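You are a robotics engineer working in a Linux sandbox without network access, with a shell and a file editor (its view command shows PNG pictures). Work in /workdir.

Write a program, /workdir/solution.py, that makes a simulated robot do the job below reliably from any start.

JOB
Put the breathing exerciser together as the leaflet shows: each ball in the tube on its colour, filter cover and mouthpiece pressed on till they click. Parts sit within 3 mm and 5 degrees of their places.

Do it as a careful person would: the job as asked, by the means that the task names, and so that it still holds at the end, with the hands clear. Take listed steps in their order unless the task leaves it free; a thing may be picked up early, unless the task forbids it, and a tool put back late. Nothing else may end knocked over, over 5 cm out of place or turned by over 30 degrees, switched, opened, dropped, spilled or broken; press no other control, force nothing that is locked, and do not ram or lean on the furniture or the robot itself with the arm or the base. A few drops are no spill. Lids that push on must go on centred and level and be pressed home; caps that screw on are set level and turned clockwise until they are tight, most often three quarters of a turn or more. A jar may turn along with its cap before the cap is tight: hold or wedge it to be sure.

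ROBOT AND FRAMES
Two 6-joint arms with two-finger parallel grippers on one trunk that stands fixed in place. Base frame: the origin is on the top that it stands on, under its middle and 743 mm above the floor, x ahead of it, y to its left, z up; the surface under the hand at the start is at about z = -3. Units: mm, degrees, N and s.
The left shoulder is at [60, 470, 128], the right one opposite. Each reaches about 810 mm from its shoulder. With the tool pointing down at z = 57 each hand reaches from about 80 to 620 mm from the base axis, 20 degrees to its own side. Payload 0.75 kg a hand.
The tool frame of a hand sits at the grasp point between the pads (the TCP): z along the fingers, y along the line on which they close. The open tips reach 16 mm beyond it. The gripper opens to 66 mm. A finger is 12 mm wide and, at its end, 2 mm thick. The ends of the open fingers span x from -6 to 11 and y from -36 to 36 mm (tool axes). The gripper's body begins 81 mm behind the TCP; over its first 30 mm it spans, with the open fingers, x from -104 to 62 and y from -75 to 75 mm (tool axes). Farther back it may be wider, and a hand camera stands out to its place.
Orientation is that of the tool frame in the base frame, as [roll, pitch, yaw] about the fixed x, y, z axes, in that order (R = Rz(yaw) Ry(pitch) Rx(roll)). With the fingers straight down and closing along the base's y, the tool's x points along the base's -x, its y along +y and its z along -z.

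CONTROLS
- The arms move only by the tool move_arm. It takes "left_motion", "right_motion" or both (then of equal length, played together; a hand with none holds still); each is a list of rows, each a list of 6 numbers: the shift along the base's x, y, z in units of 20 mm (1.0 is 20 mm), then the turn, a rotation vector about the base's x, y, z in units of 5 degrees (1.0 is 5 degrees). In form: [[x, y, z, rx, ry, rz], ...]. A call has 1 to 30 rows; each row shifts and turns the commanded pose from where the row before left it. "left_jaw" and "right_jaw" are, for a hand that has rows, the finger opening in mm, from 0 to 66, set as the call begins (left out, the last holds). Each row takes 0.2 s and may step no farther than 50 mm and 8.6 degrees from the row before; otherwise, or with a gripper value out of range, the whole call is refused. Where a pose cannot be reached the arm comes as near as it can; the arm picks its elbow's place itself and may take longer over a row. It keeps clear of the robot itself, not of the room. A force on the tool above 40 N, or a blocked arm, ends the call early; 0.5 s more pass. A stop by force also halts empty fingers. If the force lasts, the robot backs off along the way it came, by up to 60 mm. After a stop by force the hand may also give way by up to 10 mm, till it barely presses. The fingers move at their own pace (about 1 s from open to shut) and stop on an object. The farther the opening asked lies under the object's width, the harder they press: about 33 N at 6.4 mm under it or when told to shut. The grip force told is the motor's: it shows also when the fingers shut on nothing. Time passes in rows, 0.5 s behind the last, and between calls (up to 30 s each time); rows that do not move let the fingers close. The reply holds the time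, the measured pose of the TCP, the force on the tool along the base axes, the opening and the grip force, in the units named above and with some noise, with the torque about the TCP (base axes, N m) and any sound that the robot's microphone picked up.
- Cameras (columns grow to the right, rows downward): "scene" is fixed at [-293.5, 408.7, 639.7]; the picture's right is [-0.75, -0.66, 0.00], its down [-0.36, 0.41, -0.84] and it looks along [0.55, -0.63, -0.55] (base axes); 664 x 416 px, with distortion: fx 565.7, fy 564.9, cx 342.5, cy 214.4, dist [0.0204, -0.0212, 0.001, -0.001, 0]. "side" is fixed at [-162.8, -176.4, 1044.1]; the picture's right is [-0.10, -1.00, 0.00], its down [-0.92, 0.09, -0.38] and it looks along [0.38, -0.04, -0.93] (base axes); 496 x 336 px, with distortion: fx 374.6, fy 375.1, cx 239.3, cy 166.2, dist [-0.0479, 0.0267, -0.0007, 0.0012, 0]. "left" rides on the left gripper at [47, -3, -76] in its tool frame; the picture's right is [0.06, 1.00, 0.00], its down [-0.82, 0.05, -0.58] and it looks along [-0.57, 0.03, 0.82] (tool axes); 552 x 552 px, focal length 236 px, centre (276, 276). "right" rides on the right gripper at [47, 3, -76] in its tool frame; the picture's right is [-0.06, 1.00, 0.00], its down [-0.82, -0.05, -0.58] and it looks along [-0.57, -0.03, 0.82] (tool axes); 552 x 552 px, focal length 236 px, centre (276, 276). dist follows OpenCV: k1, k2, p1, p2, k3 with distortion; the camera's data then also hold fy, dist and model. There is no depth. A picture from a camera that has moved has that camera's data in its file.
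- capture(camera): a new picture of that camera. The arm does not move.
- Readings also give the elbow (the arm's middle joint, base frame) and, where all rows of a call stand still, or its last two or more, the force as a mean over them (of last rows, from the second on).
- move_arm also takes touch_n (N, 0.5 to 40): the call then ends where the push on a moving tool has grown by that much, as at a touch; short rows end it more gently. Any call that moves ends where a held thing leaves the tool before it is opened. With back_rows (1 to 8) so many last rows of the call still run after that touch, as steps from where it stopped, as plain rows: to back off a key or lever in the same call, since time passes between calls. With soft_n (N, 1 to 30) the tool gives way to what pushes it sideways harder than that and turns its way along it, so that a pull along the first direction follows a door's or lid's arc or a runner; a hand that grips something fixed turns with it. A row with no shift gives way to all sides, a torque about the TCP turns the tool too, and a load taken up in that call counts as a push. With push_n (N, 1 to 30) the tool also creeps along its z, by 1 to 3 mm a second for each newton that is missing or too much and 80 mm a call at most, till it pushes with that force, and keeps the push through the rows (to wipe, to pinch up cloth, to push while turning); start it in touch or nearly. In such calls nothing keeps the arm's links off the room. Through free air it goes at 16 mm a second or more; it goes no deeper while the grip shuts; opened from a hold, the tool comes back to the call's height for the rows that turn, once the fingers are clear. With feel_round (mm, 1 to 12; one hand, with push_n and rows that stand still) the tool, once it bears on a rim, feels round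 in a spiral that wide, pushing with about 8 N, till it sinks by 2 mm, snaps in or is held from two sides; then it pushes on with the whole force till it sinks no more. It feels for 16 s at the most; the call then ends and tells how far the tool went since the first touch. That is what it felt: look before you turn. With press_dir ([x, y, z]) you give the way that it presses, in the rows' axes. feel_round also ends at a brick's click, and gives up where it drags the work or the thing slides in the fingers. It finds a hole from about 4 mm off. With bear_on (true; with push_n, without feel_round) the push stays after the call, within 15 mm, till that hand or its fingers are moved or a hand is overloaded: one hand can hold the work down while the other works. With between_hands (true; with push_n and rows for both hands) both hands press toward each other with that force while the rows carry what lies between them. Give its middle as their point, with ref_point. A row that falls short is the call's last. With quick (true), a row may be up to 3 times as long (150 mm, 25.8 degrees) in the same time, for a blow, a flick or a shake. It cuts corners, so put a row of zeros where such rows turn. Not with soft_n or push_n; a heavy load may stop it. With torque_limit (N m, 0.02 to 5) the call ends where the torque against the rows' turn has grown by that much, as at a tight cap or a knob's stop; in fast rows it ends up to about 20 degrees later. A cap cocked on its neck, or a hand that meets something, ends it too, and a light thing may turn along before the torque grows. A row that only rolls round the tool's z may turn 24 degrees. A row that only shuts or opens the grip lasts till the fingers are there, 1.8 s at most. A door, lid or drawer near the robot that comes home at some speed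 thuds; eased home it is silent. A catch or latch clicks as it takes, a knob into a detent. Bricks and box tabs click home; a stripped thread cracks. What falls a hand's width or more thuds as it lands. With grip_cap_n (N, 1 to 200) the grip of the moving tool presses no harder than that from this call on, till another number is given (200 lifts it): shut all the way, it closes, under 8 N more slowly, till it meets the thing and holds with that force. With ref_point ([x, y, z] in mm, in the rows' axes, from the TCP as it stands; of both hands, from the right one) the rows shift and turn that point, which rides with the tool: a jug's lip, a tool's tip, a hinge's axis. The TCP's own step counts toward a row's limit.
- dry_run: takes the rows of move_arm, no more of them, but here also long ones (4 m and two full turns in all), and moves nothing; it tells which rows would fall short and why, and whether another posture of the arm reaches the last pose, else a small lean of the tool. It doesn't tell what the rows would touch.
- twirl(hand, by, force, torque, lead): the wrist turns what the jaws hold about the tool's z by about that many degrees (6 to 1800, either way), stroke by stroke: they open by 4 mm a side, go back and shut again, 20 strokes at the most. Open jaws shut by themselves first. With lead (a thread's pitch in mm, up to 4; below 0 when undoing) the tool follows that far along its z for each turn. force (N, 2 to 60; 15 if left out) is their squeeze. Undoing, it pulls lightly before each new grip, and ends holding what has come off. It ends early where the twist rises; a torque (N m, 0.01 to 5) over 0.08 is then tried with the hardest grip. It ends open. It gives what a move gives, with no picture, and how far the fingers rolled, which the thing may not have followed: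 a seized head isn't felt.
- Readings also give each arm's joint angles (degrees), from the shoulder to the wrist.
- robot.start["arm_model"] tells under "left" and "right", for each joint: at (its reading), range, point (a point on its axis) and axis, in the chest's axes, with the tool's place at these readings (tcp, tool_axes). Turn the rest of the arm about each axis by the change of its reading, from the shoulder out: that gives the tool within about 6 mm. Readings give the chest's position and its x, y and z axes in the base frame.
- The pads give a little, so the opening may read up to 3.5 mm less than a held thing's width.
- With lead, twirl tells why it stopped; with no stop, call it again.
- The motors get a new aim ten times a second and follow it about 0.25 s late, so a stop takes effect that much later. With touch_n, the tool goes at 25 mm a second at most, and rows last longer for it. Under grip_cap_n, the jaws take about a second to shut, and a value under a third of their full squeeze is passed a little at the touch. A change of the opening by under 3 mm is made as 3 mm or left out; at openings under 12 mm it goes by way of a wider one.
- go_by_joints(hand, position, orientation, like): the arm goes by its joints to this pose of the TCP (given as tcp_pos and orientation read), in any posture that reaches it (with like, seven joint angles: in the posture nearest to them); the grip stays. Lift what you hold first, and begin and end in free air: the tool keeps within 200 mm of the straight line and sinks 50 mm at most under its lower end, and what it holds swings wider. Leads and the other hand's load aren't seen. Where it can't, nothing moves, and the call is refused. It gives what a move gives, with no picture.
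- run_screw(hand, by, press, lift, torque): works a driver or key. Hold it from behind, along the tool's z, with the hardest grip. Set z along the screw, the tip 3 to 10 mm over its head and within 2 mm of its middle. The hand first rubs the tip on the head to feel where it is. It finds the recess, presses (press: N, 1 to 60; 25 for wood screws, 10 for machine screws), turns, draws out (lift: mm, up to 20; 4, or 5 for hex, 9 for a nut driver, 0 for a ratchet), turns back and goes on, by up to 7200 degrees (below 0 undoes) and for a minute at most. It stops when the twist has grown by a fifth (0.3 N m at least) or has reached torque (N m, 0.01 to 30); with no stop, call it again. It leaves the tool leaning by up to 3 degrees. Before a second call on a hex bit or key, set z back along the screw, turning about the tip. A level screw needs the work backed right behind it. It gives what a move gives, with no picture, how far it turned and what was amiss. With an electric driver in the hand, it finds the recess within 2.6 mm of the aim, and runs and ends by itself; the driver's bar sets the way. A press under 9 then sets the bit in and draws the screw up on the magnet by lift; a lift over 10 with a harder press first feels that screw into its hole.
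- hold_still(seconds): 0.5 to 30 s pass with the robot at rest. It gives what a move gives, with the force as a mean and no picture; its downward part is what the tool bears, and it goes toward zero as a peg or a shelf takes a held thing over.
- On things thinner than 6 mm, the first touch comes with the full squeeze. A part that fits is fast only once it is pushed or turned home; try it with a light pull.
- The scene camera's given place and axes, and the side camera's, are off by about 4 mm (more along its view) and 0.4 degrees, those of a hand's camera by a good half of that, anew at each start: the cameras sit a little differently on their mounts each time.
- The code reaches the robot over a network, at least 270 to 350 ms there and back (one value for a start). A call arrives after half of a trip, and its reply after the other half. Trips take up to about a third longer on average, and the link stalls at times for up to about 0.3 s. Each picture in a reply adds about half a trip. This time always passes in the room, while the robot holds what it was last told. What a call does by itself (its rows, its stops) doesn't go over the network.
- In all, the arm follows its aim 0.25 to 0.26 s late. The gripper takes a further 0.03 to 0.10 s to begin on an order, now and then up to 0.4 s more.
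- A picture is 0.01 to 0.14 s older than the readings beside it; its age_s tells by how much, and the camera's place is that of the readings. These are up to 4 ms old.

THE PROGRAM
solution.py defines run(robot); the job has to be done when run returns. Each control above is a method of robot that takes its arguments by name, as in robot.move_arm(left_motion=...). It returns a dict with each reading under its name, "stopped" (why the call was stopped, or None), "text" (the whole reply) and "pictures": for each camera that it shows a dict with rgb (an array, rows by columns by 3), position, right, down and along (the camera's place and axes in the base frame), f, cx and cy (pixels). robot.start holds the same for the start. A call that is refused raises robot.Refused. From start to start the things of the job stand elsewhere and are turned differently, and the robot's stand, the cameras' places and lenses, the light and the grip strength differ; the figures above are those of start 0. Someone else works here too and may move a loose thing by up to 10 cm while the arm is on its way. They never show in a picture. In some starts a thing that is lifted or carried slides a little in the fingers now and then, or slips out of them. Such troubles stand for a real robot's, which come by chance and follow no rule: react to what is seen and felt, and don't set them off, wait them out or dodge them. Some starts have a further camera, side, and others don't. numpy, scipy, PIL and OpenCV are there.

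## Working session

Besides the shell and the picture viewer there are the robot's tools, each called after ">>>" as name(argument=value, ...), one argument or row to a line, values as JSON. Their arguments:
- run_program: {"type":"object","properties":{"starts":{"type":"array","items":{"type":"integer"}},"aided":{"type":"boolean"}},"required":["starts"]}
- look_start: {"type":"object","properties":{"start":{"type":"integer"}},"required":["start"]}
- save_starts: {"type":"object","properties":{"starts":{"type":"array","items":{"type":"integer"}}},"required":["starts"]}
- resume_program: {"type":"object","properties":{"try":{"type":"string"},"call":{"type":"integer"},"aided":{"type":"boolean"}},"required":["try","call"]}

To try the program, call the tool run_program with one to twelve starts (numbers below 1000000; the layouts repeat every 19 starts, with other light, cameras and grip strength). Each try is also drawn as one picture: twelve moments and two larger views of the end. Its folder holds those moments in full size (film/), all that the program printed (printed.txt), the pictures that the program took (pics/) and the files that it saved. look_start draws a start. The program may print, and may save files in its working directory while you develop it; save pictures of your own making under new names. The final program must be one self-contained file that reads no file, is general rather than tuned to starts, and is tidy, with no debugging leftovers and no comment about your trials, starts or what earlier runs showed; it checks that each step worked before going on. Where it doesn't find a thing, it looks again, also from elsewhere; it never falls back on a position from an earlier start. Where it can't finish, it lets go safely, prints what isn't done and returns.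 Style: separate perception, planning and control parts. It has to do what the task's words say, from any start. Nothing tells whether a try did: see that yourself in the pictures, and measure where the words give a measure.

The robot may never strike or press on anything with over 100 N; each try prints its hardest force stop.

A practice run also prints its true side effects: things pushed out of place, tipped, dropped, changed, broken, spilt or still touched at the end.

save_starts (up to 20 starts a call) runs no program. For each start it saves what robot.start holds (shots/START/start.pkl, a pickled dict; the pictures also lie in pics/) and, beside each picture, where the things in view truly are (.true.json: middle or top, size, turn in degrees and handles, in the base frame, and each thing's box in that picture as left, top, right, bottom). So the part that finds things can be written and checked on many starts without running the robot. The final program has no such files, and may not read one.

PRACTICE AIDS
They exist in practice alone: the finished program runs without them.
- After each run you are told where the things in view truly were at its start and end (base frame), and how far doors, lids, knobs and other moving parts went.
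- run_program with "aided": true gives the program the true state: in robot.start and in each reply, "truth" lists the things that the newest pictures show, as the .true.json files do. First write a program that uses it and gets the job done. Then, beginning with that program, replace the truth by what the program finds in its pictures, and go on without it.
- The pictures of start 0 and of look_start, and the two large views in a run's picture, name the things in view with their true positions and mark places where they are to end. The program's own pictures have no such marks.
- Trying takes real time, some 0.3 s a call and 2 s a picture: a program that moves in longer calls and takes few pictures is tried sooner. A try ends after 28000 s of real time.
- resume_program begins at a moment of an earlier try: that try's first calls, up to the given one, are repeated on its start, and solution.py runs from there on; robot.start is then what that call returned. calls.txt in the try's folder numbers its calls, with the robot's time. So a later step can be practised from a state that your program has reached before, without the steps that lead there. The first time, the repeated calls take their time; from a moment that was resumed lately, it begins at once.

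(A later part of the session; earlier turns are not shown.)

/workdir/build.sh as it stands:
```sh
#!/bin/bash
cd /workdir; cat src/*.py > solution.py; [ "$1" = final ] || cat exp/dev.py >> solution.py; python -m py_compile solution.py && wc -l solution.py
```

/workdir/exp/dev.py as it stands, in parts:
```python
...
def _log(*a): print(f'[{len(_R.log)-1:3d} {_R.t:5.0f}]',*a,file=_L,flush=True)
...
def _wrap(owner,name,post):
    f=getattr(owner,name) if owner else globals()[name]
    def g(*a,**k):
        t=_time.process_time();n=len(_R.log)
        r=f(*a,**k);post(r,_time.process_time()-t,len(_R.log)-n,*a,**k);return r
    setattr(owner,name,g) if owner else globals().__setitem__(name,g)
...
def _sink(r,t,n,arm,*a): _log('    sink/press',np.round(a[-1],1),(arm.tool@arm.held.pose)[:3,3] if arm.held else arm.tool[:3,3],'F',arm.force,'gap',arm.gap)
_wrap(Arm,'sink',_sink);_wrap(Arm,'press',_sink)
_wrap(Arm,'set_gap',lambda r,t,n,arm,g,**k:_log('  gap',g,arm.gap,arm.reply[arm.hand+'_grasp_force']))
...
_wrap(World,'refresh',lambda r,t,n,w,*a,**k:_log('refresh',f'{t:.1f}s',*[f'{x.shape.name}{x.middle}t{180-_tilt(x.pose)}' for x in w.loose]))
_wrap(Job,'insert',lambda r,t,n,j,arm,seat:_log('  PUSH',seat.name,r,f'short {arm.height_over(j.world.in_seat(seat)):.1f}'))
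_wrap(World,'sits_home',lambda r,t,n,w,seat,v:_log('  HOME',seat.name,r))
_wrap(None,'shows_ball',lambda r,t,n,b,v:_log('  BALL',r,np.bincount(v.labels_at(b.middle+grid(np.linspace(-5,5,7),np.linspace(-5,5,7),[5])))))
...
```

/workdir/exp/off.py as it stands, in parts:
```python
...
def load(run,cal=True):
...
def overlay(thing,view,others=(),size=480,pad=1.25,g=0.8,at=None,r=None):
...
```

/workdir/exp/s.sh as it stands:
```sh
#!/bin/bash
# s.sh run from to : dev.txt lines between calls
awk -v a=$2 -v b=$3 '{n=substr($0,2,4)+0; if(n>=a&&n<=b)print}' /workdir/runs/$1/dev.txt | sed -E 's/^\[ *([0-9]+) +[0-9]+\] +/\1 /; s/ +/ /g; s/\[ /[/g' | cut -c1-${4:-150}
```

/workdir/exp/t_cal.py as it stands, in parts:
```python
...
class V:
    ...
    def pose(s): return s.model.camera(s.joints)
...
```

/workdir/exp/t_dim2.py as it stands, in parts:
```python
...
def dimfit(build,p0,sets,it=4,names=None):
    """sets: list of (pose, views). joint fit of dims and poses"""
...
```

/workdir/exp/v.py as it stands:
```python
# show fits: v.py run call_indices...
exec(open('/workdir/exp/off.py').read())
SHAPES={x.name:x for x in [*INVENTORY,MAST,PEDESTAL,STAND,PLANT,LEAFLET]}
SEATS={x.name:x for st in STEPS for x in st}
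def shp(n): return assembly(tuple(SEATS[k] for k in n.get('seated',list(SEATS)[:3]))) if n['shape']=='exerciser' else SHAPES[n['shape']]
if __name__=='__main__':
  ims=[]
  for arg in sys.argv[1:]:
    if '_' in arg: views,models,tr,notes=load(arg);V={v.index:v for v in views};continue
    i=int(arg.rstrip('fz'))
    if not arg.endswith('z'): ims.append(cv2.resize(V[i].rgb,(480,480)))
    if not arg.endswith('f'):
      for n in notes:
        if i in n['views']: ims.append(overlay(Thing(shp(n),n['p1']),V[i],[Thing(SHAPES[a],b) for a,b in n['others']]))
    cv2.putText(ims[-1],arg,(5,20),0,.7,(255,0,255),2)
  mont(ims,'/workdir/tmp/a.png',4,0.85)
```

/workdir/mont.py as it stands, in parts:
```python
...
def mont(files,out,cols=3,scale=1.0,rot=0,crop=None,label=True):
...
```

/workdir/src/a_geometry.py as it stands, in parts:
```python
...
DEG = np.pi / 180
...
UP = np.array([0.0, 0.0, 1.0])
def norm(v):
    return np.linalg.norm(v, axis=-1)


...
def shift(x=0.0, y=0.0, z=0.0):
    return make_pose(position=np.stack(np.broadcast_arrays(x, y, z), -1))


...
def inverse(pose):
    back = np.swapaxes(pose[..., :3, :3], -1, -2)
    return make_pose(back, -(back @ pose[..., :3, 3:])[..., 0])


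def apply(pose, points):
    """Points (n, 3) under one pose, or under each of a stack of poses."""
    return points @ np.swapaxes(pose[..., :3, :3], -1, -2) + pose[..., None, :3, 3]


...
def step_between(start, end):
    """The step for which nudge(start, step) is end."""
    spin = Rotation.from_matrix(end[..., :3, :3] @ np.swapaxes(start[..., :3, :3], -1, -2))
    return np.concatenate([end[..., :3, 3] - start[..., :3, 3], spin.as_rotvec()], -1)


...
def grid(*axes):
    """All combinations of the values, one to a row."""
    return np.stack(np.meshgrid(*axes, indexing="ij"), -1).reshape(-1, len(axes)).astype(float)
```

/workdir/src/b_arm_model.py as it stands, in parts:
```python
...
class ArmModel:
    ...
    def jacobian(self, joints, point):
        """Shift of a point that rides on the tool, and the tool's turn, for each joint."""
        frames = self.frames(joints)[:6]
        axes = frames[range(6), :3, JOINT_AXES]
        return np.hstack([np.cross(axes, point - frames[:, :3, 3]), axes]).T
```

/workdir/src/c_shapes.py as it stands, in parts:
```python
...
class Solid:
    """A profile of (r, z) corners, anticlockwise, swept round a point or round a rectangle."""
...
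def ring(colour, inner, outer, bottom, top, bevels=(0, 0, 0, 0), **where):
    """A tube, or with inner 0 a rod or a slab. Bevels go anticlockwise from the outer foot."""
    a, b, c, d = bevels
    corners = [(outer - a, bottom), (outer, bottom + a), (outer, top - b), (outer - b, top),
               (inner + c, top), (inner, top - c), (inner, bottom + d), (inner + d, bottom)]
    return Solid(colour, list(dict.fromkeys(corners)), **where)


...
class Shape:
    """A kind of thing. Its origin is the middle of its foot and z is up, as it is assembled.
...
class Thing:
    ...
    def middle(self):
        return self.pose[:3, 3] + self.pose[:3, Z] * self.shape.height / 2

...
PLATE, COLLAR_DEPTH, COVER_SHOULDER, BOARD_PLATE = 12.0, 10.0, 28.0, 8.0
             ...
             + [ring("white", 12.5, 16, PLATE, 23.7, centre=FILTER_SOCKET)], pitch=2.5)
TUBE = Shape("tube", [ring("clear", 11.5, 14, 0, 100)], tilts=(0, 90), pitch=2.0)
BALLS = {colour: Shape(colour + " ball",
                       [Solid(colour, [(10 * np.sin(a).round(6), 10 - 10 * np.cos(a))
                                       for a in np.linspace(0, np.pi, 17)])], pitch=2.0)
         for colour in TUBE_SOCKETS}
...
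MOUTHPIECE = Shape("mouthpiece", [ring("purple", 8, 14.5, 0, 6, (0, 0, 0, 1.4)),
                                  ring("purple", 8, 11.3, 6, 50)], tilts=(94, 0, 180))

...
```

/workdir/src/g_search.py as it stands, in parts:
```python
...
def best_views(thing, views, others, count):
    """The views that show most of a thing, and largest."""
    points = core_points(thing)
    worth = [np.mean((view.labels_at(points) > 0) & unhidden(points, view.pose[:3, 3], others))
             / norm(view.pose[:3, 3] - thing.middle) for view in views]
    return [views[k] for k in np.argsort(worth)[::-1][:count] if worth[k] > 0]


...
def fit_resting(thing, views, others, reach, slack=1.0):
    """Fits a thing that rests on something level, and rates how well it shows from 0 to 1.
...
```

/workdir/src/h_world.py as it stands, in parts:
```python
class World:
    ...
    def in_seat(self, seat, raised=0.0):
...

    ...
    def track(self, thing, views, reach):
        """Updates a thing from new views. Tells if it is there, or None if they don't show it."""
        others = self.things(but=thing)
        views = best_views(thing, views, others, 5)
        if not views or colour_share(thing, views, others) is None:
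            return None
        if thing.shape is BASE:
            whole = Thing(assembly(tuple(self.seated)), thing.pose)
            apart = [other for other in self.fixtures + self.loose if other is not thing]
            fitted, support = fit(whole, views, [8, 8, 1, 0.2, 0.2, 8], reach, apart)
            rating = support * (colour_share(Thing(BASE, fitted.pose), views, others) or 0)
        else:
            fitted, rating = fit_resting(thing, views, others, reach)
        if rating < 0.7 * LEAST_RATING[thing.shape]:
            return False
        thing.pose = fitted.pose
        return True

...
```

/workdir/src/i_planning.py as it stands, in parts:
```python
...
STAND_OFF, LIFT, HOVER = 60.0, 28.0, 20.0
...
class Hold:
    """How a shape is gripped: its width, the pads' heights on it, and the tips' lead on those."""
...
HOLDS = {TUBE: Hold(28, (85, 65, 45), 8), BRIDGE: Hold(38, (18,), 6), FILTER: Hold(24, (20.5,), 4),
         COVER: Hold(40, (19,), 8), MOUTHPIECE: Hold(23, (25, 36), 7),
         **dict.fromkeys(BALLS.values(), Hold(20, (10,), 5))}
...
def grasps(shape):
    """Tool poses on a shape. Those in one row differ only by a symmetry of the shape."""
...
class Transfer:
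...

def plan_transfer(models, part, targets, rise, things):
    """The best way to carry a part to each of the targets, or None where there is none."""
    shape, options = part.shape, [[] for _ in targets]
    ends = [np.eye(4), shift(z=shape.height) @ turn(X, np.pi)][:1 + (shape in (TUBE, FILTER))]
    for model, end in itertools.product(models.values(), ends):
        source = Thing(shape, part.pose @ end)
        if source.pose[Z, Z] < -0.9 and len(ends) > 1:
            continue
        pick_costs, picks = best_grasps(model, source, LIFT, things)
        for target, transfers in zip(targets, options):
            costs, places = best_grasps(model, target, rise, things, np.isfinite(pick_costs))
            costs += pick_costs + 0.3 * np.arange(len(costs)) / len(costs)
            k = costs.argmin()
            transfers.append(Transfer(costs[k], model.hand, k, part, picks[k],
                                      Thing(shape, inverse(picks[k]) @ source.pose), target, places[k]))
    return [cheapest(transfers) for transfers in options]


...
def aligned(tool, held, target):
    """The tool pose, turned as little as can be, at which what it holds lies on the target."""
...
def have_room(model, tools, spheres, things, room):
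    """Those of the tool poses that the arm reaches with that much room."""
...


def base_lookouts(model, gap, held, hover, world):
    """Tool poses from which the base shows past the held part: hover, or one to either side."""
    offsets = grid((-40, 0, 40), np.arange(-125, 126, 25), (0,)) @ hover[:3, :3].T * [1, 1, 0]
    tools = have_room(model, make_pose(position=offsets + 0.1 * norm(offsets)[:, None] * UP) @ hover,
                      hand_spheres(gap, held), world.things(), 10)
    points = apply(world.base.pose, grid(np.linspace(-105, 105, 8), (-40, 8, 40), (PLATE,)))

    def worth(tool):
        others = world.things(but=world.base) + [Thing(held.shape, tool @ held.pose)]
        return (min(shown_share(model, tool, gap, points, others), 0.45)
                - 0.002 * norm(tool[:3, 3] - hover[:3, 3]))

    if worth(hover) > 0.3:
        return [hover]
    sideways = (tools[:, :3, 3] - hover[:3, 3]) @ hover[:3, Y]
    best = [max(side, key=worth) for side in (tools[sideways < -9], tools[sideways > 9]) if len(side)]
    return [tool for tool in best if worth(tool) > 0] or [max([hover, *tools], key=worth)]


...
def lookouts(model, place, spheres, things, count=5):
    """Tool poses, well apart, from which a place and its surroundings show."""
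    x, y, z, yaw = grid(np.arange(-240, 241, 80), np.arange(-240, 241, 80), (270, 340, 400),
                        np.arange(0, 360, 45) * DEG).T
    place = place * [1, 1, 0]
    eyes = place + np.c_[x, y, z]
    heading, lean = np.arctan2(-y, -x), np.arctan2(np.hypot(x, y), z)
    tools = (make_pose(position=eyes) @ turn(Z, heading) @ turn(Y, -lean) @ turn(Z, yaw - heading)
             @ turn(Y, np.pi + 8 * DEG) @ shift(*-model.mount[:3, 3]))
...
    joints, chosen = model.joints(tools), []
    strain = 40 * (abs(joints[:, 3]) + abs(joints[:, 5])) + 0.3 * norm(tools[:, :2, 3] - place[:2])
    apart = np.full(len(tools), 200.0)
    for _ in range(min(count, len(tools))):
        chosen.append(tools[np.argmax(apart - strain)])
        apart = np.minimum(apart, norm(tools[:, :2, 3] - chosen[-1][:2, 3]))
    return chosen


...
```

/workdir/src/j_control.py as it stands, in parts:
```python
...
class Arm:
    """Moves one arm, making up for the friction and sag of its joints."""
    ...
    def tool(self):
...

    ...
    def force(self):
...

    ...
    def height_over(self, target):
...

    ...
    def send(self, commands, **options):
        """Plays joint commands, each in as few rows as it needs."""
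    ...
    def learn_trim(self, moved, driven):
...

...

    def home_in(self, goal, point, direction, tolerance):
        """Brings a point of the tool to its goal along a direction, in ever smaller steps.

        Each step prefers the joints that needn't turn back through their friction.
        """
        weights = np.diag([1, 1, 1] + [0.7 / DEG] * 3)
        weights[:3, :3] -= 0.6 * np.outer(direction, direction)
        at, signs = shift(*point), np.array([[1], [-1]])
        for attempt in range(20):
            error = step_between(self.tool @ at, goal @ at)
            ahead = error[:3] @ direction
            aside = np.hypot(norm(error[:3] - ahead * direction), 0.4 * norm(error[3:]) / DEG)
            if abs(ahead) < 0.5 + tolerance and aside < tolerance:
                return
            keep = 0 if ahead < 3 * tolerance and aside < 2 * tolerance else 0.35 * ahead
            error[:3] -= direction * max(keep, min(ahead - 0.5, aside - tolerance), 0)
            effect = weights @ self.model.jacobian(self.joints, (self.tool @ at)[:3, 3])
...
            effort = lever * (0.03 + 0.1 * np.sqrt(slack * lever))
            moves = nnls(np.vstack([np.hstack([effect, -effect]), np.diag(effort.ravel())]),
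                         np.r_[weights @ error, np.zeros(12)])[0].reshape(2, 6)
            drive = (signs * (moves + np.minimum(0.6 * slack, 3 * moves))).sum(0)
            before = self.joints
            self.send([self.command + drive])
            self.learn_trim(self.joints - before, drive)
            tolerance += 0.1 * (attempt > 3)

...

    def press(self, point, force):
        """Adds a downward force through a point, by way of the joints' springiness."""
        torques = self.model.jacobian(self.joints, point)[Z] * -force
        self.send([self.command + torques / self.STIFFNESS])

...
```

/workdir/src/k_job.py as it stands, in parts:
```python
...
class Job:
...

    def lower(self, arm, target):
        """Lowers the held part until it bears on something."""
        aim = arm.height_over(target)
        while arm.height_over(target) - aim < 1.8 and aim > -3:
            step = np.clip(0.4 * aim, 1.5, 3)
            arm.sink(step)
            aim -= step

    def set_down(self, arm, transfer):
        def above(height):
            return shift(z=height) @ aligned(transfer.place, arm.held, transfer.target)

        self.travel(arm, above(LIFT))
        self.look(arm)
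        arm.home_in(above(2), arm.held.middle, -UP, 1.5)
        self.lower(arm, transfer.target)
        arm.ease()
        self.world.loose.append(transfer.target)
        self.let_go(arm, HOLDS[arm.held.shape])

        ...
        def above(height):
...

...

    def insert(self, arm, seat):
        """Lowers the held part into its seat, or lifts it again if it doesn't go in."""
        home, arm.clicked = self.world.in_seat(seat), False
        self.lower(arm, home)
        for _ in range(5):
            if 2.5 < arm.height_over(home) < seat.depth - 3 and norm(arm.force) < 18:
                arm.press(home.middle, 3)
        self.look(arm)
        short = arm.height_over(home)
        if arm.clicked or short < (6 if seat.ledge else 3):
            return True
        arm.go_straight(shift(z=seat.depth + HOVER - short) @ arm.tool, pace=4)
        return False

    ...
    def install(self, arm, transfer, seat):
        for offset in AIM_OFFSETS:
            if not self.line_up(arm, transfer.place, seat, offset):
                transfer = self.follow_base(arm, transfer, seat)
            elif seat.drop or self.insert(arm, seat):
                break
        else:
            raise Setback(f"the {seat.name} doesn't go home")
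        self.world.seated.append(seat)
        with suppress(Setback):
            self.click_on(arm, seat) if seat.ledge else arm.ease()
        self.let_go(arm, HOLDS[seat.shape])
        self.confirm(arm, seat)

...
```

```bash
cd /workdir && exp/s.sh 011_start0 56 91;echo; exp/s.sh 011_start0 128 192 | grep -v travel; echo; exp/s.sh 011_start1 448 467;  exp/s.sh 011_start1 585 610
```

```text
56 home_in 5 [-0.4 -0.3 -0.9 -0.3 0.2 -0.1]
57 gap 19 26.1 32.8
59 fit tube held [218.3 106.7 73.4] d [-0. 0.4 1.2] [0.4 -0.4 -0. ] 0.84
60 travel right [124. -215. 138.9] err [-0. 0.3 -3.1 -0.3 -0.2 0. ] 0.1s
61 fit tube held [124.1 -215.5 93.2] d [0.1 -0.1 -0. ] [-0.2 -0.2 -0. ] 0.74
61 fit exerciser [140.2 -220.7 12.6] d [0.5 0.7 -0.8] [0. 0. -0.1] 0.88
63 fit tube held [124.3 -215.4 85. ] d [0. 0.1 -0.1] [-0. 0. 0.] 0.77
69 home_in 6 [-0.3 -0.2 -0.6 0.1 -0.1 -0.3]
70 sink/press 3.0 [123.8 -213.5 25. ] F [0.5 1.8 1.7] gap 26.1
71 sink/press 3.0 [123.9 -214.2 23.3] F [0. -1.7 4.5] gap 26.1
72 fit tube held [123.9 -215.5 73.3] d [-0.2 -0.4 0.2] [-0.2 0.1 0. ] 0.79
73 PUSH tube on green False short 34.1
74 travel right [124.6 -214.2 138.1] err [0.9 -0.6 0.6 0.2 0. -0.4] 0.0s
75 fit tube held [125.7 -214.8 96.1] d [0.1 0.5 -0.2] [0.2 -0.1 -0. ] 0.72
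75 fit exerciser [140. -221.1 12.6] d [-0.2 -0.4 -0. ] [-0. -0. -0.] 0.88
77 fit tube held [123.9 -214. 84.4] d [0. -0.1 0. ] [-0. 0. 0.] 0.76
84 home_in 7 [0.4 0.1 0.1 0.2 0.1 -0.2]
85 sink/press 3.0 [124.6 -214.7 24.5] F [-0.3 -0.4 2.5] gap 26.1
86 sink/press 3.0 [124.5 -214.8 22. ] F [-1.1 -0.5 2.1] gap 26.1
87 sink/press 3.0 [125.1 -214.7 19. ] F [-0.9 0.8 2.3] gap 26.1
88 sink/press 2.7 [125. -214.9 17.4] F [0.1 -0.3 3.2] gap 26.1
89 sink/press 3 [124.9 -216.4 14.7] F [-1. 0.2 1.6] gap 26.1
90 sink/press 3 [125.1 -218.2 13.4] F [-0.3 1.5 1.4] gap 26.1
91 fit tube held [125.6 -215.5 62.7] d [0.3 2.6 -0.8] [1.7 0.1 0. ] 0.76
91 PUSH tube on green True short 1.2

129 gap 43 42.9 0.0
130 fit tube [388.9 -152.1 10.5] d [-0.3 0.1 -3. ] [-0.1 0. 0.3] 0.91
132 fit tube [388.7 -151.7 10. ] d [-0.2 0.4 -0.5] [-0.1 -0. -0.1] 0.92
136 home_in 4 [-0.6 0.2 -0.3 -0.2 -0. 0.1]
137 gap 19 26.1 32.3
139 fit tube held [388.7 -149.7 35.5] d [-0. -0.5 1. ] [-1.8 -0.1 -0.2] 0.97
141 fit tube held [118.1 -286.3 97.2] d [1.6 -1.3 -0.7] [-0.2 -0.3 0. ] 0.93
141 fit tube held [118.5 -286.8 96.7] d [1.9 -1.9 -1.1] [1.3 0.7 0. ] 0.93
143 fit tube held [144.5 -232.6 176.8] d [-0. -0.5 1. ] [0.2 -0.2 0.6] 0.89
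145 fit tube held [250.4 -345.6 200.2] d [-0.1 0.1 -0.3] [-0.1 -1.1 -0.8] 0.89
145 fit tube held [251. -337.3 182.7] d [0.4 8.4 -17.7] [-0.7 -6.8 -3.1] 0.86
147 fit tube held [-33.6 -227.9 202.9] d [0.5 0.8 -1.5] [-0.7 -0.9 -0.8] 0.88
147 fit tube held [-26.3 -226.5 193.1] d [7.8 2.2 -11.3] [7. 9.7 6.6] 0.60
149 fit tube held [82. -357.2 312.2] d [-0. 0. 0.] [0.4 0.2 -0.2] 0.82
149 fit tube held [82.8 -355.5 310.5] d [0.8 1.8 -1.7] [3.8 -0.4 1.1] 0.84
151 fit tube held [249. -229.6 189. ] d [-0.6 0.8 -2. ] [1.2 -1.5 -0.7] 0.78
151 fit tube held [249.3 -230.2 190.1] d [-0.4 0.2 -1. ] [2.7 -3.2 -2. ] 0.79
151 fit yellow ball [189.4 -20. 9.3] d [-0.1 1. -0.9] [0. 0. -0.1] 0.88
151 fit green ball [510.3 14.4 10.3] d [1.2 1.2 0.3] [0. -0. -0.] 1.00
151 fit filter [282.1 -81.4 11.7] d [0.4 0.4 -0.3] [0.1 0. 1.6] 0.93
151 fit filter cover [311.8 -381.1 21.9] d [0.6 -0.1 -0.8] [0. -0.1 0.6] 0.79
151 refresh 1.2s base[140.6 -224.5 12.2]t0 drying board[411.7 20.2 11.3]t0 bridge[225.4 -581.7 10.3]t0 mouthpiece[348.4 -195.6 13.8]t94 red ball[340.1
153 fit tube held [117.6 -286.8 98. ] d [0.7 -0.9 -0.3] [0.3 0.6 0. ] 0.88
153 fit tube held [119.5 -288.7 97.3] d [2.7 -2.8 -1.1] [-0.5 -1. 0. ] 0.93
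155 fit tube held [143.5 -231.6 175.7] d [-0.1 -0.2 0.3] [-0.6 -0.2 0.3] 0.89
155 fit tube held [143.1 -230.1 172.6] d [-0.5 1.3 -2.8] [3.2 -0.1 -0.4] 0.79
157 fit tube held [251. -347.3 201.1] d [-0.1 0.1 -0.4] [-0. -0.7 -0.7] 0.92
157 fit tube held [251.5 -338.9 183.6] d [0.5 8.5 -17.9] [-0.6 -5.9 -2.7] 0.85
159 fit tube held [-30.2 -227.4 204.4] d [0.5 0.8 -1.4] [-1. -1.3 -1.2] 0.90
159 fit tube held [-27.8 -225.4 197.3] d [2.8 2.8 -8.5] [1.8 2. -0.1] 0.82
161 fit tube held [78.9 -356.2 313.8] d [0. 0.2 -0.2] [0.6 0. -0. ] 0.82
161 fit tube held [79.7 -354.5 312.2] d [0.8 1.8 -1.8] [4. -0.5 1.3] 0.88
163 fit tube held [252.4 -231.1 186.6] d [-0.3 0.3 0.5] [-1. 0.9 -0.3] 0.83
163 fit yellow ball [189.3 -19.3 8.7] d [-0.1 0.7 -0.6] [0. -0. 0.5] 0.77
163 fit green ball [509.9 14.2 10.8] d [-0.5 -0.2 0.5] [-0. 0. -1.5] 0.99
163 fit filter [282. -81.5 12.4] d [-0.1 -0.1 0.7] [0.1 0. 1.7] 0.95
163 fit filter cover [311.7 -380.8 22.3] d [-0.1 0.3 0.4] [-0. -0. 3.] 0.79
163 refresh 1.2s base[140.4 -224.5 12.3]t0 drying board[411.4 20.1 11.6]t0 bridge[225.4 -581.7 10.3]t0 mouthpiece[347.7 -195.6 14.6]t93 red ball[339.9
165 fit tube held [118.6 -285.8 98.7] d [1.1 -1. -0.9] [0.6 0.5 0. ] 0.94
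165 fit tube held [107.4 -272.6 103.7] d [-10.1 12.1 4.1] [4.2 2.9 -0.1] 0.82
167 fit tube held [143.2 -231. 176.3] d [-0.2 -0.5 0.5] [0.4 -0.3 0.4] 0.88
169 fit tube held [249.1 -343.9 199.9] d [-0. 0.2 -0.5] [0. -0.4 -0.5] 0.91
169 fit tube held [249.7 -335.8 183. ] d [0.6 8.3 -17.4] [-0.5 -5.1 -2.5] 0.81
171 fit tube held [-29.2 -228.3 203.9] d [0.5 0.7 -1.1] [-0.8 -1. -0.9] 0.92
171 fit tube held [-27.7 -226.8 198.8] d [2. 2.1 -6.2] [0.8 0.7 -0.3] 0.84
173 fit tube held [82.6 -355.4 310.9] d [0.1 0.4 -0.3] [0.8 0. 0. ] 0.79
173 fit tube held [85.1 -343.3 301.2] d [2.6 12.5 -10. ] [5.8 -0.6 1.4] 0.80
175 fit tube held [247.4 -230.4 185.5] d [-0.6 0.8 -1.8] [0.9 -1.2 -0.7] 0.81
175 fit yellow ball [189.5 -18.9 8.8] d [0.1 0.4 0.1] [0. -0. 0.6] 0.85
175 fit green ball [509.9 14.2 10.7] d [-0. 0.1 -0.1] [0. -0. -0.7] 0.98
175 fit filter [282.1 -81.4 12. ] d [0. 0.1 -0.4] [0.1 0. -0.3] 0.93
175 fit filter cover [311.9 -381.1 22. ] d [0.2 -0.3 -0.4] [-0. 0. -0.3] 0.78
175 refresh 1.1s base[140.7 -224.4 12.3]t0 drying board[411.5 20.1 11.5]t0 bridge[225.4 -581.7 10.3]t0 mouthpiece[348.8 -195.4 13.6]t93 red ball[340. 
177 fit tube held [232.7 -188.9 105. ] d [2.4 -2.4 -0.7] [-1.1 -1.3 0. ] 0.90
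177 fit tube held [221.1 -175.6 109.3] d [-9.2 10.9 3.6] [3.4 2.5 -0. ] 0.84
179 fit tube held [123. -286.6 100.4] d [0.4 -0.5 -0.2] [0.8 0.5 -0. ] 0.93
179 fit tube held [122.6 -286.2 100.5] d [-0. -0.2 -0.1] [2.5 2.4 -0. ] 0.90
179 fit exerciser [141. -224.9 55.8] d [0.2 -0.4 0.5] [-0.2 0. 0.2] 0.76
182 fit tube held [158.3 -251.5 84.5] d [0.3 -0.4 -0.2] [0.4 0.2 -0.1] 0.86
187 home_in 5 [0.3 -0.3 0.4 0.1 -0.1 -0.4]
188 sink/press 3.0 [158. -252.2 26.7] F [-1.1 -0.6 2.6] gap 26.1
189 fit tube held [157.6 -252.6 76. ] d [0.1 -0.3 -0. ] [-0.3 -0.1 -0. ] 0.79
190 PUSH tube on yellow False short 33.7
192 fit tube held [239.4 -196.4 105.9] d [-0.2 0.3 0.1] [0.7 0.3 -0.1] 0.95
192 fit tube held [232.1 -189.3 108.6] d [-7.6 7.4 2.8] [1. 2. -0.2] 0.83

448 gap 14 23.0 25.4
450 fit mouthpiece held [317.5 -358.8 40.5] d [-0.2 0.1 -0.1] [0.5 -0.1 0.5] 0.76
451 travel right [349.5 -64.3 110.6] err [-0.9 -0.5 -0.5 0. -0.1 0.1] 0.2s
452 fit mouthpiece held [343.9 -60.3 101.4] d [-0.3 0.2 -0.2] [0.3 0.1 0.1] 0.71
453 travel right [307.6 -130.3 113.6] err [1.5 0.4 -1. 0.1 0.1 -0.3] 0.0s
454 fit mouthpiece held [304.2 -126.3 104.6] d [0.2 -0.3 0.1] [-0.1 0.1 0. ] 0.77
454 fit exerciser [250.4 -61.8 62.5] d [0.5 -0.3 0.7] [-0.3 -0.4 -0.3] 0.74
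455 travel right [331.5 -81.9 109.5] err [-1.1 -0.1 0.8 0.2 -0.1 0.2] 0.0s
457 fit mouthpiece held [327.5 -77.4 90.9] d [-0.1 0.1 -0.1] [-0.1 -0.2 0. ] 0.71
464 home_in 7 [-0.4 -0.3 -0. -0.2 0. -0.1]
465 sink/press 3.0 [326.4 -77.8 58.3] F [-1.8 -1.9 1.5] gap 23.0
466 fit mouthpiece held [326.3 -77.9 82.9] d [-0. -0.1 0. ] [-0.1 -0.1 0. ] 0.71
467 PUSH mouthpiece False short 35.0
585 travel right [383.4 -64.3 115.5] err [0.1 -0.4 -0.1 0.2 -0.4 -0.1] 0.0s
586 fit mouthpiece held [378.6 -59.8 106.9] d [-0.5 0.6 -0.3] [0.1 -0.1 0. ] 0.66
587 travel right [309.7 -131.9 115.6] err [0.8 -0.6 -1.4 -0.4 0.1 -0.1] 0.0s
588 fit mouthpiece held [305.1 -128.3 105.4] d [0.3 -0.4 0.1] [-0.2 -0.1 0. ] 0.73
588 fit exerciser [250.6 -61.6 62.6] d [-0.4 0.2 -0.1] [-0.1 0. 0. ] 0.72
589 travel right [332.3 -82.4 110.1] err [-0.6 0.1 -0.4 -0. -0.2 0.2] 0.0s
591 fit mouthpiece held [326.5 -76.5 92.1] d [-0.4 0.5 -0.2] [0. 0. -0.] 0.70
593 home_in 2 [0.1 -0.1 1.1 0.2 0.2 -0.4]
594 sink/press 3.0 [327.6 -78.4 56.6] F [0.5 0.4 1.7] gap 22.3
595 sink/press 3.0 [326.7 -77.1 53.4] F [0.8 0.2 2.2] gap 22.3
596 sink/press 3.0 [326.6 -76.6 52.4] F [-0.1 -2. 5. ] gap 22.3
597 sink/press 3 [326.3 -76.8 49.3] F [-2.1 -0.9 6.4] gap 22.3
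598 sink/press 3 [326.2 -76.5 47.6] F [-0.8 0.3 8.2] gap 22.3
599 sink/press 3 [326.2 -76.8 46.4] F [0. -0.5 12.1] gap 22.3
600 sink/press 3 [326.4 -76.7 46.1] F [-1.1 -0.2 14. ] gap 22.3
601 sink/press 3 [326.3 -76.6 45.2] F [0.1 -0.4 17.9] gap 22.3
602 fit mouthpiece held [326.4 -76.8 69.9] d [0. -0. -0.] [0.5 0.5 -0. ] 0.69
602 PUSH mouthpiece True short 4.1
603 sink/press 3.5 [331.9 -81.5 78.3] F [-1.6 -0.6 20.7] gap 22.3
604 TEXT ['heard: snap']
604 sink/press 3.5 [331.6 -81.6 74.8] F [0.4 -1.5 23.5] gap 22.3
606 gap 38.0 38.5 0.1
608 fit exerciser [249.9 -60.2 62.2] d [-0.7 1.5 -0.4] [0.3 0. -0.3] 0.65
608 fit mouthpiece [328.1 -77.5 66.7] d [1.5 -0.9 1.3] [-3.3 -1.7 -0.2] 0.77
608 HOME mouthpiece True
609 travel right [260. -470. 300.] err [-0.5 -0.9 -2. -0.1 0.2 0.3] 0.0s
609 END cpu 64.103129413
```

```bash
cd /workdir && sed -i "s/if i in n\['views'\]:/if i in n['views'] and n['reach']!=12:/" exp/v.py && python exp/v.py 011_start0 139 141f 177f 182 011_start1 452f 454f 591 608f 602f; grep -c . runs/011_start0/dev.txt; exp/s.sh 011_start0 455 499 | grep -v travel | tail -24
```

```text
419
470 home_in 3 [0.1 1.1 0.8 -0.1 0.1 0.2]
471 gap 14 22.8 30.3
473 fit mouthpiece held [348.6 -194.8 40.1] d [-0.4 -0.3 -1.3] [-0. 0.3 -0.3] 0.76
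475 fit mouthpiece held [82.1 -197.2 99.4] d [0.2 0. 0. ] [0.2 0.7 0.1] 0.73
477 fit mouthpiece held [70.9 -144.9 103.9] d [-0.2 -0.1 -0.1] [0.1 0.4 0.1] 0.74
477 fit exerciser [141.6 -224.4 62.3] d [1.2 0.1 0.7] [0. 0.4 0.2] 0.64
480 fit mouthpiece held [83.8 -172.5 93.2] d [0.2 -0. 0.1] [-0.1 -0.3 0.1] 0.73
484 home_in 4 [-0.3 0.1 -0.7 0.1 0.1 -0.1]
485 sink/press 3.0 [83.4 -172.1 55.9] F [-1.2 1.3 3.6] gap 22.8
486 sink/press 3.0 [83.6 -171.5 53.4] F [-0.1 1.6 5.5] gap 22.8
487 sink/press 3 [84. -171.2 51.8] F [-0.2 0.3 6.8] gap 22.8
488 sink/press 3 [83.4 -171.2 49.4] F [-0.7 0.2 5.1] gap 22.8
489 sink/press 3 [83.2 -171.1 47.4] F [-0.9 0.4 9.5] gap 22.8
490 sink/press 3 [83.4 -171.2 46.4] F [-1.7 1.2 12.3] gap 22.8
491 sink/press 3 [83.2 -171.3 45.5] F [-2.6 -0.7 15.5] gap 22.8
492 fit mouthpiece held [84. -171.6 70.4] d [0.1 -0. -0. ] [0.2 -0.4 0.1] 0.68
492 PUSH mouthpiece True short 4.7
493 TEXT ['heard: snap']
493 sink/press 3.5 [75.2 -170.7 74. ] F [-0.4 0. 13.1] gap 22.8
495 gap 38.0 37.8 0.0
497 fit exerciser [139.7 -223.9 62.8] d [-1.9 0.5 0.5] [0.1 0.3 0.2] 0.71
497 fit mouthpiece [82.5 -171.3 66.9] d [1.2 0.3 0.4] [-0.5 0.3 -0.1] 0.79
497 HOME mouthpiece True
498 END cpu 75.695640713
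```

View /workdir/tmp/a.png

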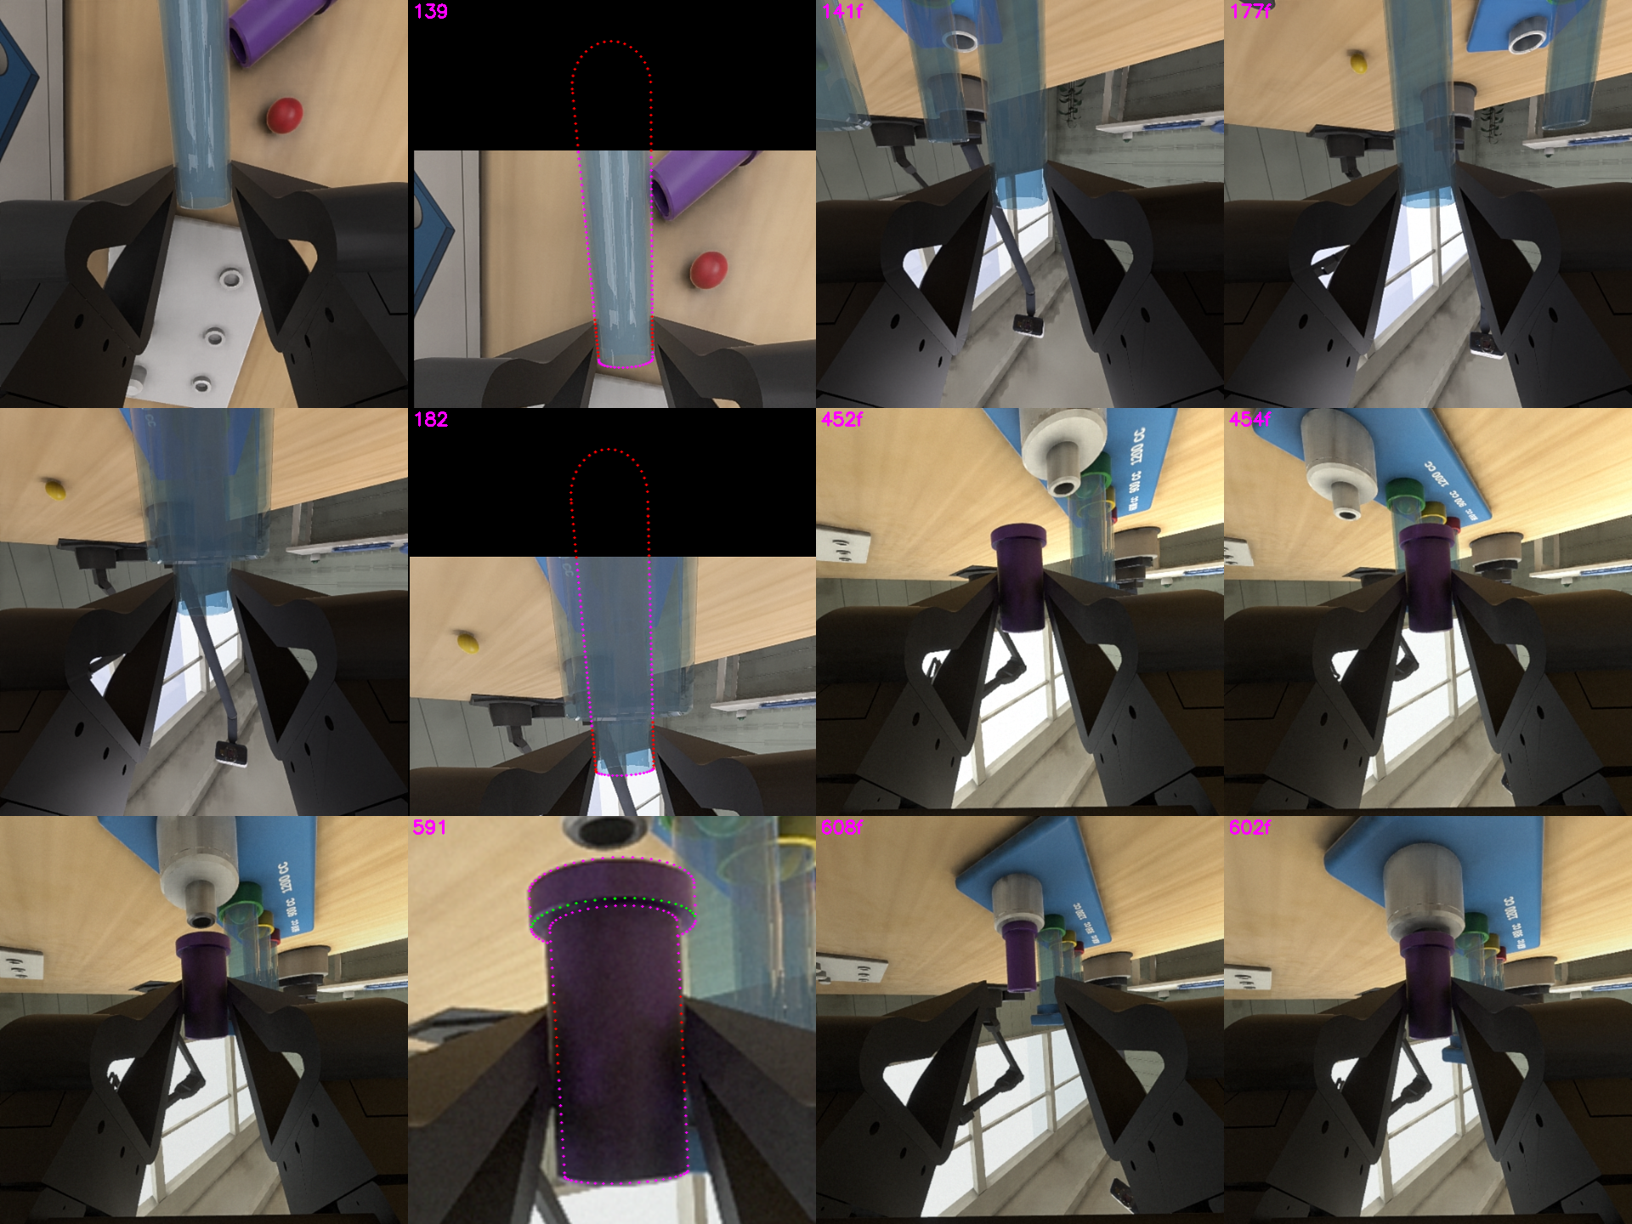

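```bash
cd /workdir && cat > exp/t_x.py <<'E'
__name__='x'
exec(open('/workdir/exp/t_dim2.py').read())
exec(open('/workdir/exp/v.py').read())
M=[];T=[];T2=[];C=[];ims=[]
for run in('011_start0','011_start1'):
    views,models,tr,notes=load(run);V={v.index:v for v in views}
    for n in notes:
        if n['reach']==12: continue
        vs=[V[i] for i in n['views']]
        if n['shape']=='mouthpiece' and n['frame'] is None and n['reach']==4: M.append((n['p1'],vs+best_views(Thing(MOUTHPIECE,n['p1']),views[:22],[],3)*(len(M)in(0,1))))
        if n['shape']=='tube' and n['frame'] is None and n['reach']==4 and vs[0].index<150: (T if abs(n['p1'][2,2])<.5 else T2).append((n['p1'],vs+[V[vs[0].index-2]]+best_views(Thing(TUBE,n['p1']),views[:22],[],4)))
    M+=[(n['p1'],[V[i] for i in n['views']]) for n in notes if n['shape']=='mouthpiece' and n['frame'] is not None and n['reach']==4][:4]
def mou(p): cr,ch,r0,r1,ri,b=p;return Shape('m',[ring('purple',8,cr,0,ch,(b,b,0,1.4)),Solid('purple',[(r0,ch),(r1,50),(ri,50),(8,ch)])])
def tub(p): return Shape('t',[ring('clear',p[0],p[1],0,100)],pitch=2)
p,po,sup,sd=dimfit(mou,[14.5,6,11.8,11.2,8.5,.5],M,6);print(p,sd,np.array(sup));ims+=[overlay(Thing(mou(p),po[k]),M[k][1][0],pad=1.05) for k in (0,1,3,len(M)-1)]
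for S in (T,T2):
    p,po,sup,sd=dimfit(tub,[11.5,13.8],S,6);print(p,sd,np.array(sup),[Thing(TUBE,x).middle[2].round(1) for x in po]);ims+=[overlay(Thing(tub(p),po[k]),S[k][1][0],pad=pad) for k,pad in ((0,1),(-1,.5))]
mont(ims,'/workdir/tmp/a.png',4,.8)
E
python exp/t_x.py
```

```text
[14.45  5.81 12.04 11.78  8.74  0.01] [0.03 0.03 0.03 0.04 2.91 0.02] [0.74 0.98 0.93 0.93 0.93 0.97 0.98 0.97 0.89 0.89 0.88]
[13.   13.26] [0.18 0.05] [0.83] [np.float64(14.4)]
[11.47 13.72] [0.02 0.01] [0.66 0.64 0.67 0.7  0.65] [np.float64(49.7), np.float64(49.9), np.float64(50.1), np.float64(49.3), np.float64(50.5)]
```

View /workdir/tmp/a.png

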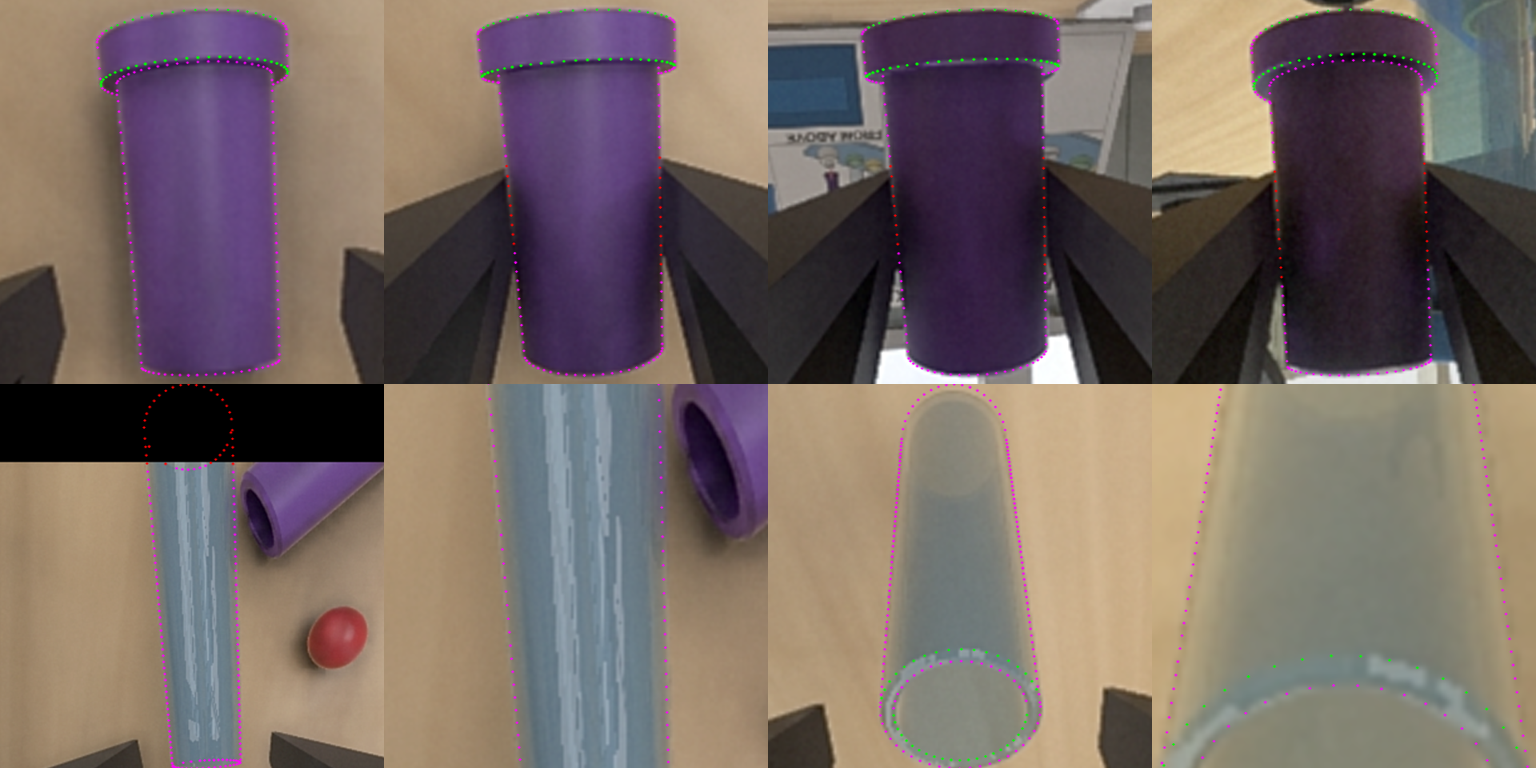

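```bash
cd /workdir && python - <<'E'
p='src/c_shapes.py';s=open(p).read()
s=s.replace('ring("purple", 8, 11.3, 6, 50)','ring("purple", 8.3, 11.9, 6, 50)').replace('tilts=(94, 0, 180)','tilts=(93, 0, 180)').replace('ring("clear", 11.5, 14, 0, 100)','ring("clear", 11.5, 13.7, 0, 100)')
open(p,'w').write(s)
p='src/i_planning.py';s=open(p).read()
s=s.replace('Hold(23, (25, 36), 7)','Hold(24, (25, 36), 7)')
s=s.replace('''def plan_transfer(''','''def sight_costs(model, shape):
    """For each row of grasps, how badly the camera sees where the held part's foot is going."""
    held = inverse(grasps(shape)[:, 0])
    mouth = apply(inverse(model.mount) @ held, -HOVER * UP[None])[:, 0]
    out_of_sight = (abs(mouth[:, Y]) > 1.1 * mouth[:, Z]) & (shape not in BALLS.values())
    return 5.0 * out_of_sight + 7.0 * (shape is TUBE) * (held[:, Z, Z] > -np.cos(45 * DEG))


def plan_transfer(''').replace('''            k = costs.argmin()
''','''            costs += sight_costs(model, shape) * (target.lowest > BOARD_PLATE)
            k = costs.argmin()
''')
s=s.replace('''    offsets = grid((-40, 0, 40), np.arange(-125, 126, 25), (0,)) @ hover[:3, :3].T * [1, 1, 0]
''','''    offsets = (grid(np.arange(-90, 91, 45), np.arange(-125, 126, 25))
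               @ [np.cross(hover[:3, Y], UP), hover[:3, Y] * [1, 1, 0]])
''').replace("if worth(tool) > 0] or","if worth(tool) > 0.05] or").replace("- 0.002 * norm(tool[:3, 3] - hover","- 0.0015 * norm(tool[:3, 3] - hover")
s=s.replace("tools = have_room(model, tools, spheres, things, 30)","tools = have_room(model, tools[tools[:, X, 3] > 60], spheres, things, 30)")
open(p,'w').write(s)

p='src/h_world.py';s=open(p).read()
s=s.replace('''            fitted, rating = fit_resting(thing, views, others, reach)
''','''            slack = 0.15 if thing.shape is TUBE and len(views) == 1 else 1
            fitted, rating = fit_resting(thing, views, others, reach, slack)
''')
open(p,'w').write(s)

p='src/j_control.py';s=open(p).read()
a=s.index('    def home_in(');b=s.index('    def press(')
s=s[:a]+'''    def inch(self, step, point, direction):
        """Makes a small step with a point of the tool, minding errors along direction least.

        It prefers the joints that needn't turn back through their friction.
        """
        weights = np.diag([1, 1, 1] + [0.7 / DEG] * 3)
        weights[:3, :3] -= 0.6 * np.outer(direction, direction)
        effect = weights @ self.model.jacobian(self.joints, (self.tool @ shift(*point))[:3, 3])
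        signs = np.array([[1], [-1]])
        lever, slack = norm(effect.T), self.slack(signs)
        effort = lever * (0.03 + 0.1 * np.sqrt(slack * lever))
        moves = nnls(np.vstack([np.hstack([effect, -effect]), np.diag(effort.ravel())]),
                     np.r_[weights @ step, np.zeros(12)])[0].reshape(2, 6)
        drive = (signs * (moves + np.minimum(0.6 * slack, 3 * moves))).sum(0)
        self.send([self.command + drive])
        return drive

    def home_in(self, goal, point, direction, tolerance):
        """Brings a point of the tool to its goal along a direction, in ever smaller steps."""
        for attempt in range(20):
            error = step_between(self.tool @ shift(*point), goal @ shift(*point))
            ahead = error[:3] @ direction
            aside = np.hypot(norm(error[:3] - ahead * direction), 0.4 * norm(error[3:]) / DEG)
            if abs(ahead) < 0.5 + tolerance and aside < tolerance:
                return
            keep = 0 if ahead < 3 * tolerance and aside < 2 * tolerance else 0.35 * ahead
            error[:3] -= direction * max(keep, min(ahead - 0.5, aside - tolerance), 0)
            before = self.joints
            drive = self.inch(error, point, direction)
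            self.learn_trim(self.joints - before, drive)
            tolerance += 0.1 * (attempt > 3)

    def sink(self, goal, point, force):
        """Lowers a point of the tool to its goal and a little beyond, or until it bears a force."""
        start = self.tool[Z, 3]
        for _ in range(30):
            error = step_between(self.tool @ shift(*point), goal @ shift(*point))
            if error[Z] > 4:
                return
            sunk = start - self.tool[Z, 3]
            error *= 0.8 if sunk < 5 else 0.3
            error[Z] = -1.5 if sunk < 5 else -2.5
            self.inch(error, point, -UP)
            if self.force[Z] > force or norm(self.force) > 25:
                return

'''+s[b:]
open(p,'w').write(s)

p='src/k_job.py';s=open(p).read()
a=s.index('    def lower(');b=s.index('    def set_down(')
s=s[:a]+s[b:]
s=s.replace('self.lower(arm, transfer.target)','arm.sink(above(0), arm.held.middle, 5)')
s=s.replace('''        self.lower(arm, home)
''','''        arm.sink(shift(*offset) @ aligned(arm.tool, arm.held, home), arm.held.pose[:3, 3], 7.5)
''').replace('insert(self, arm, seat)','insert(self, arm, seat, offset)').replace('self.insert(arm, seat)','self.insert(arm, seat, offset)').replace('short < (6 if seat.ledge else 3)','short < (8 if seat.ledge else 3)')
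open(p,'w').write(s)
p='exp/dev.py';s=open(p).read()
a=s.index("_wrap(Job,'insert'");b=s.index("_wrap(World,'sits_home'")
s=s[:a]+'''_wrap(Job,'insert',lambda r,t,n,j,arm,seat,o:_log('  PUSH',seat.name,r,f'short {arm.height_over(j.world.in_seat(seat)):.1f}',((arm.tool@arm.held.pose)[:2,3]-j.world.in_seat(seat).pose[:2,3]),n))
import sys as _sys
_inch0=Arm.inch
def _inch(arm,*a):
    r=_inch0(arm,*a)
    if _sys._getframe(1).f_code.co_name=='sink': _sink(0,0,0,arm,0)
    return r
Arm.inch=_inch
'''+s[b:]
s=s.replace("_wrap(Arm,'sink',_sink);","")
open(p,'w').write(s)
E
./build.sh
```

```text
2040 solution.py
```

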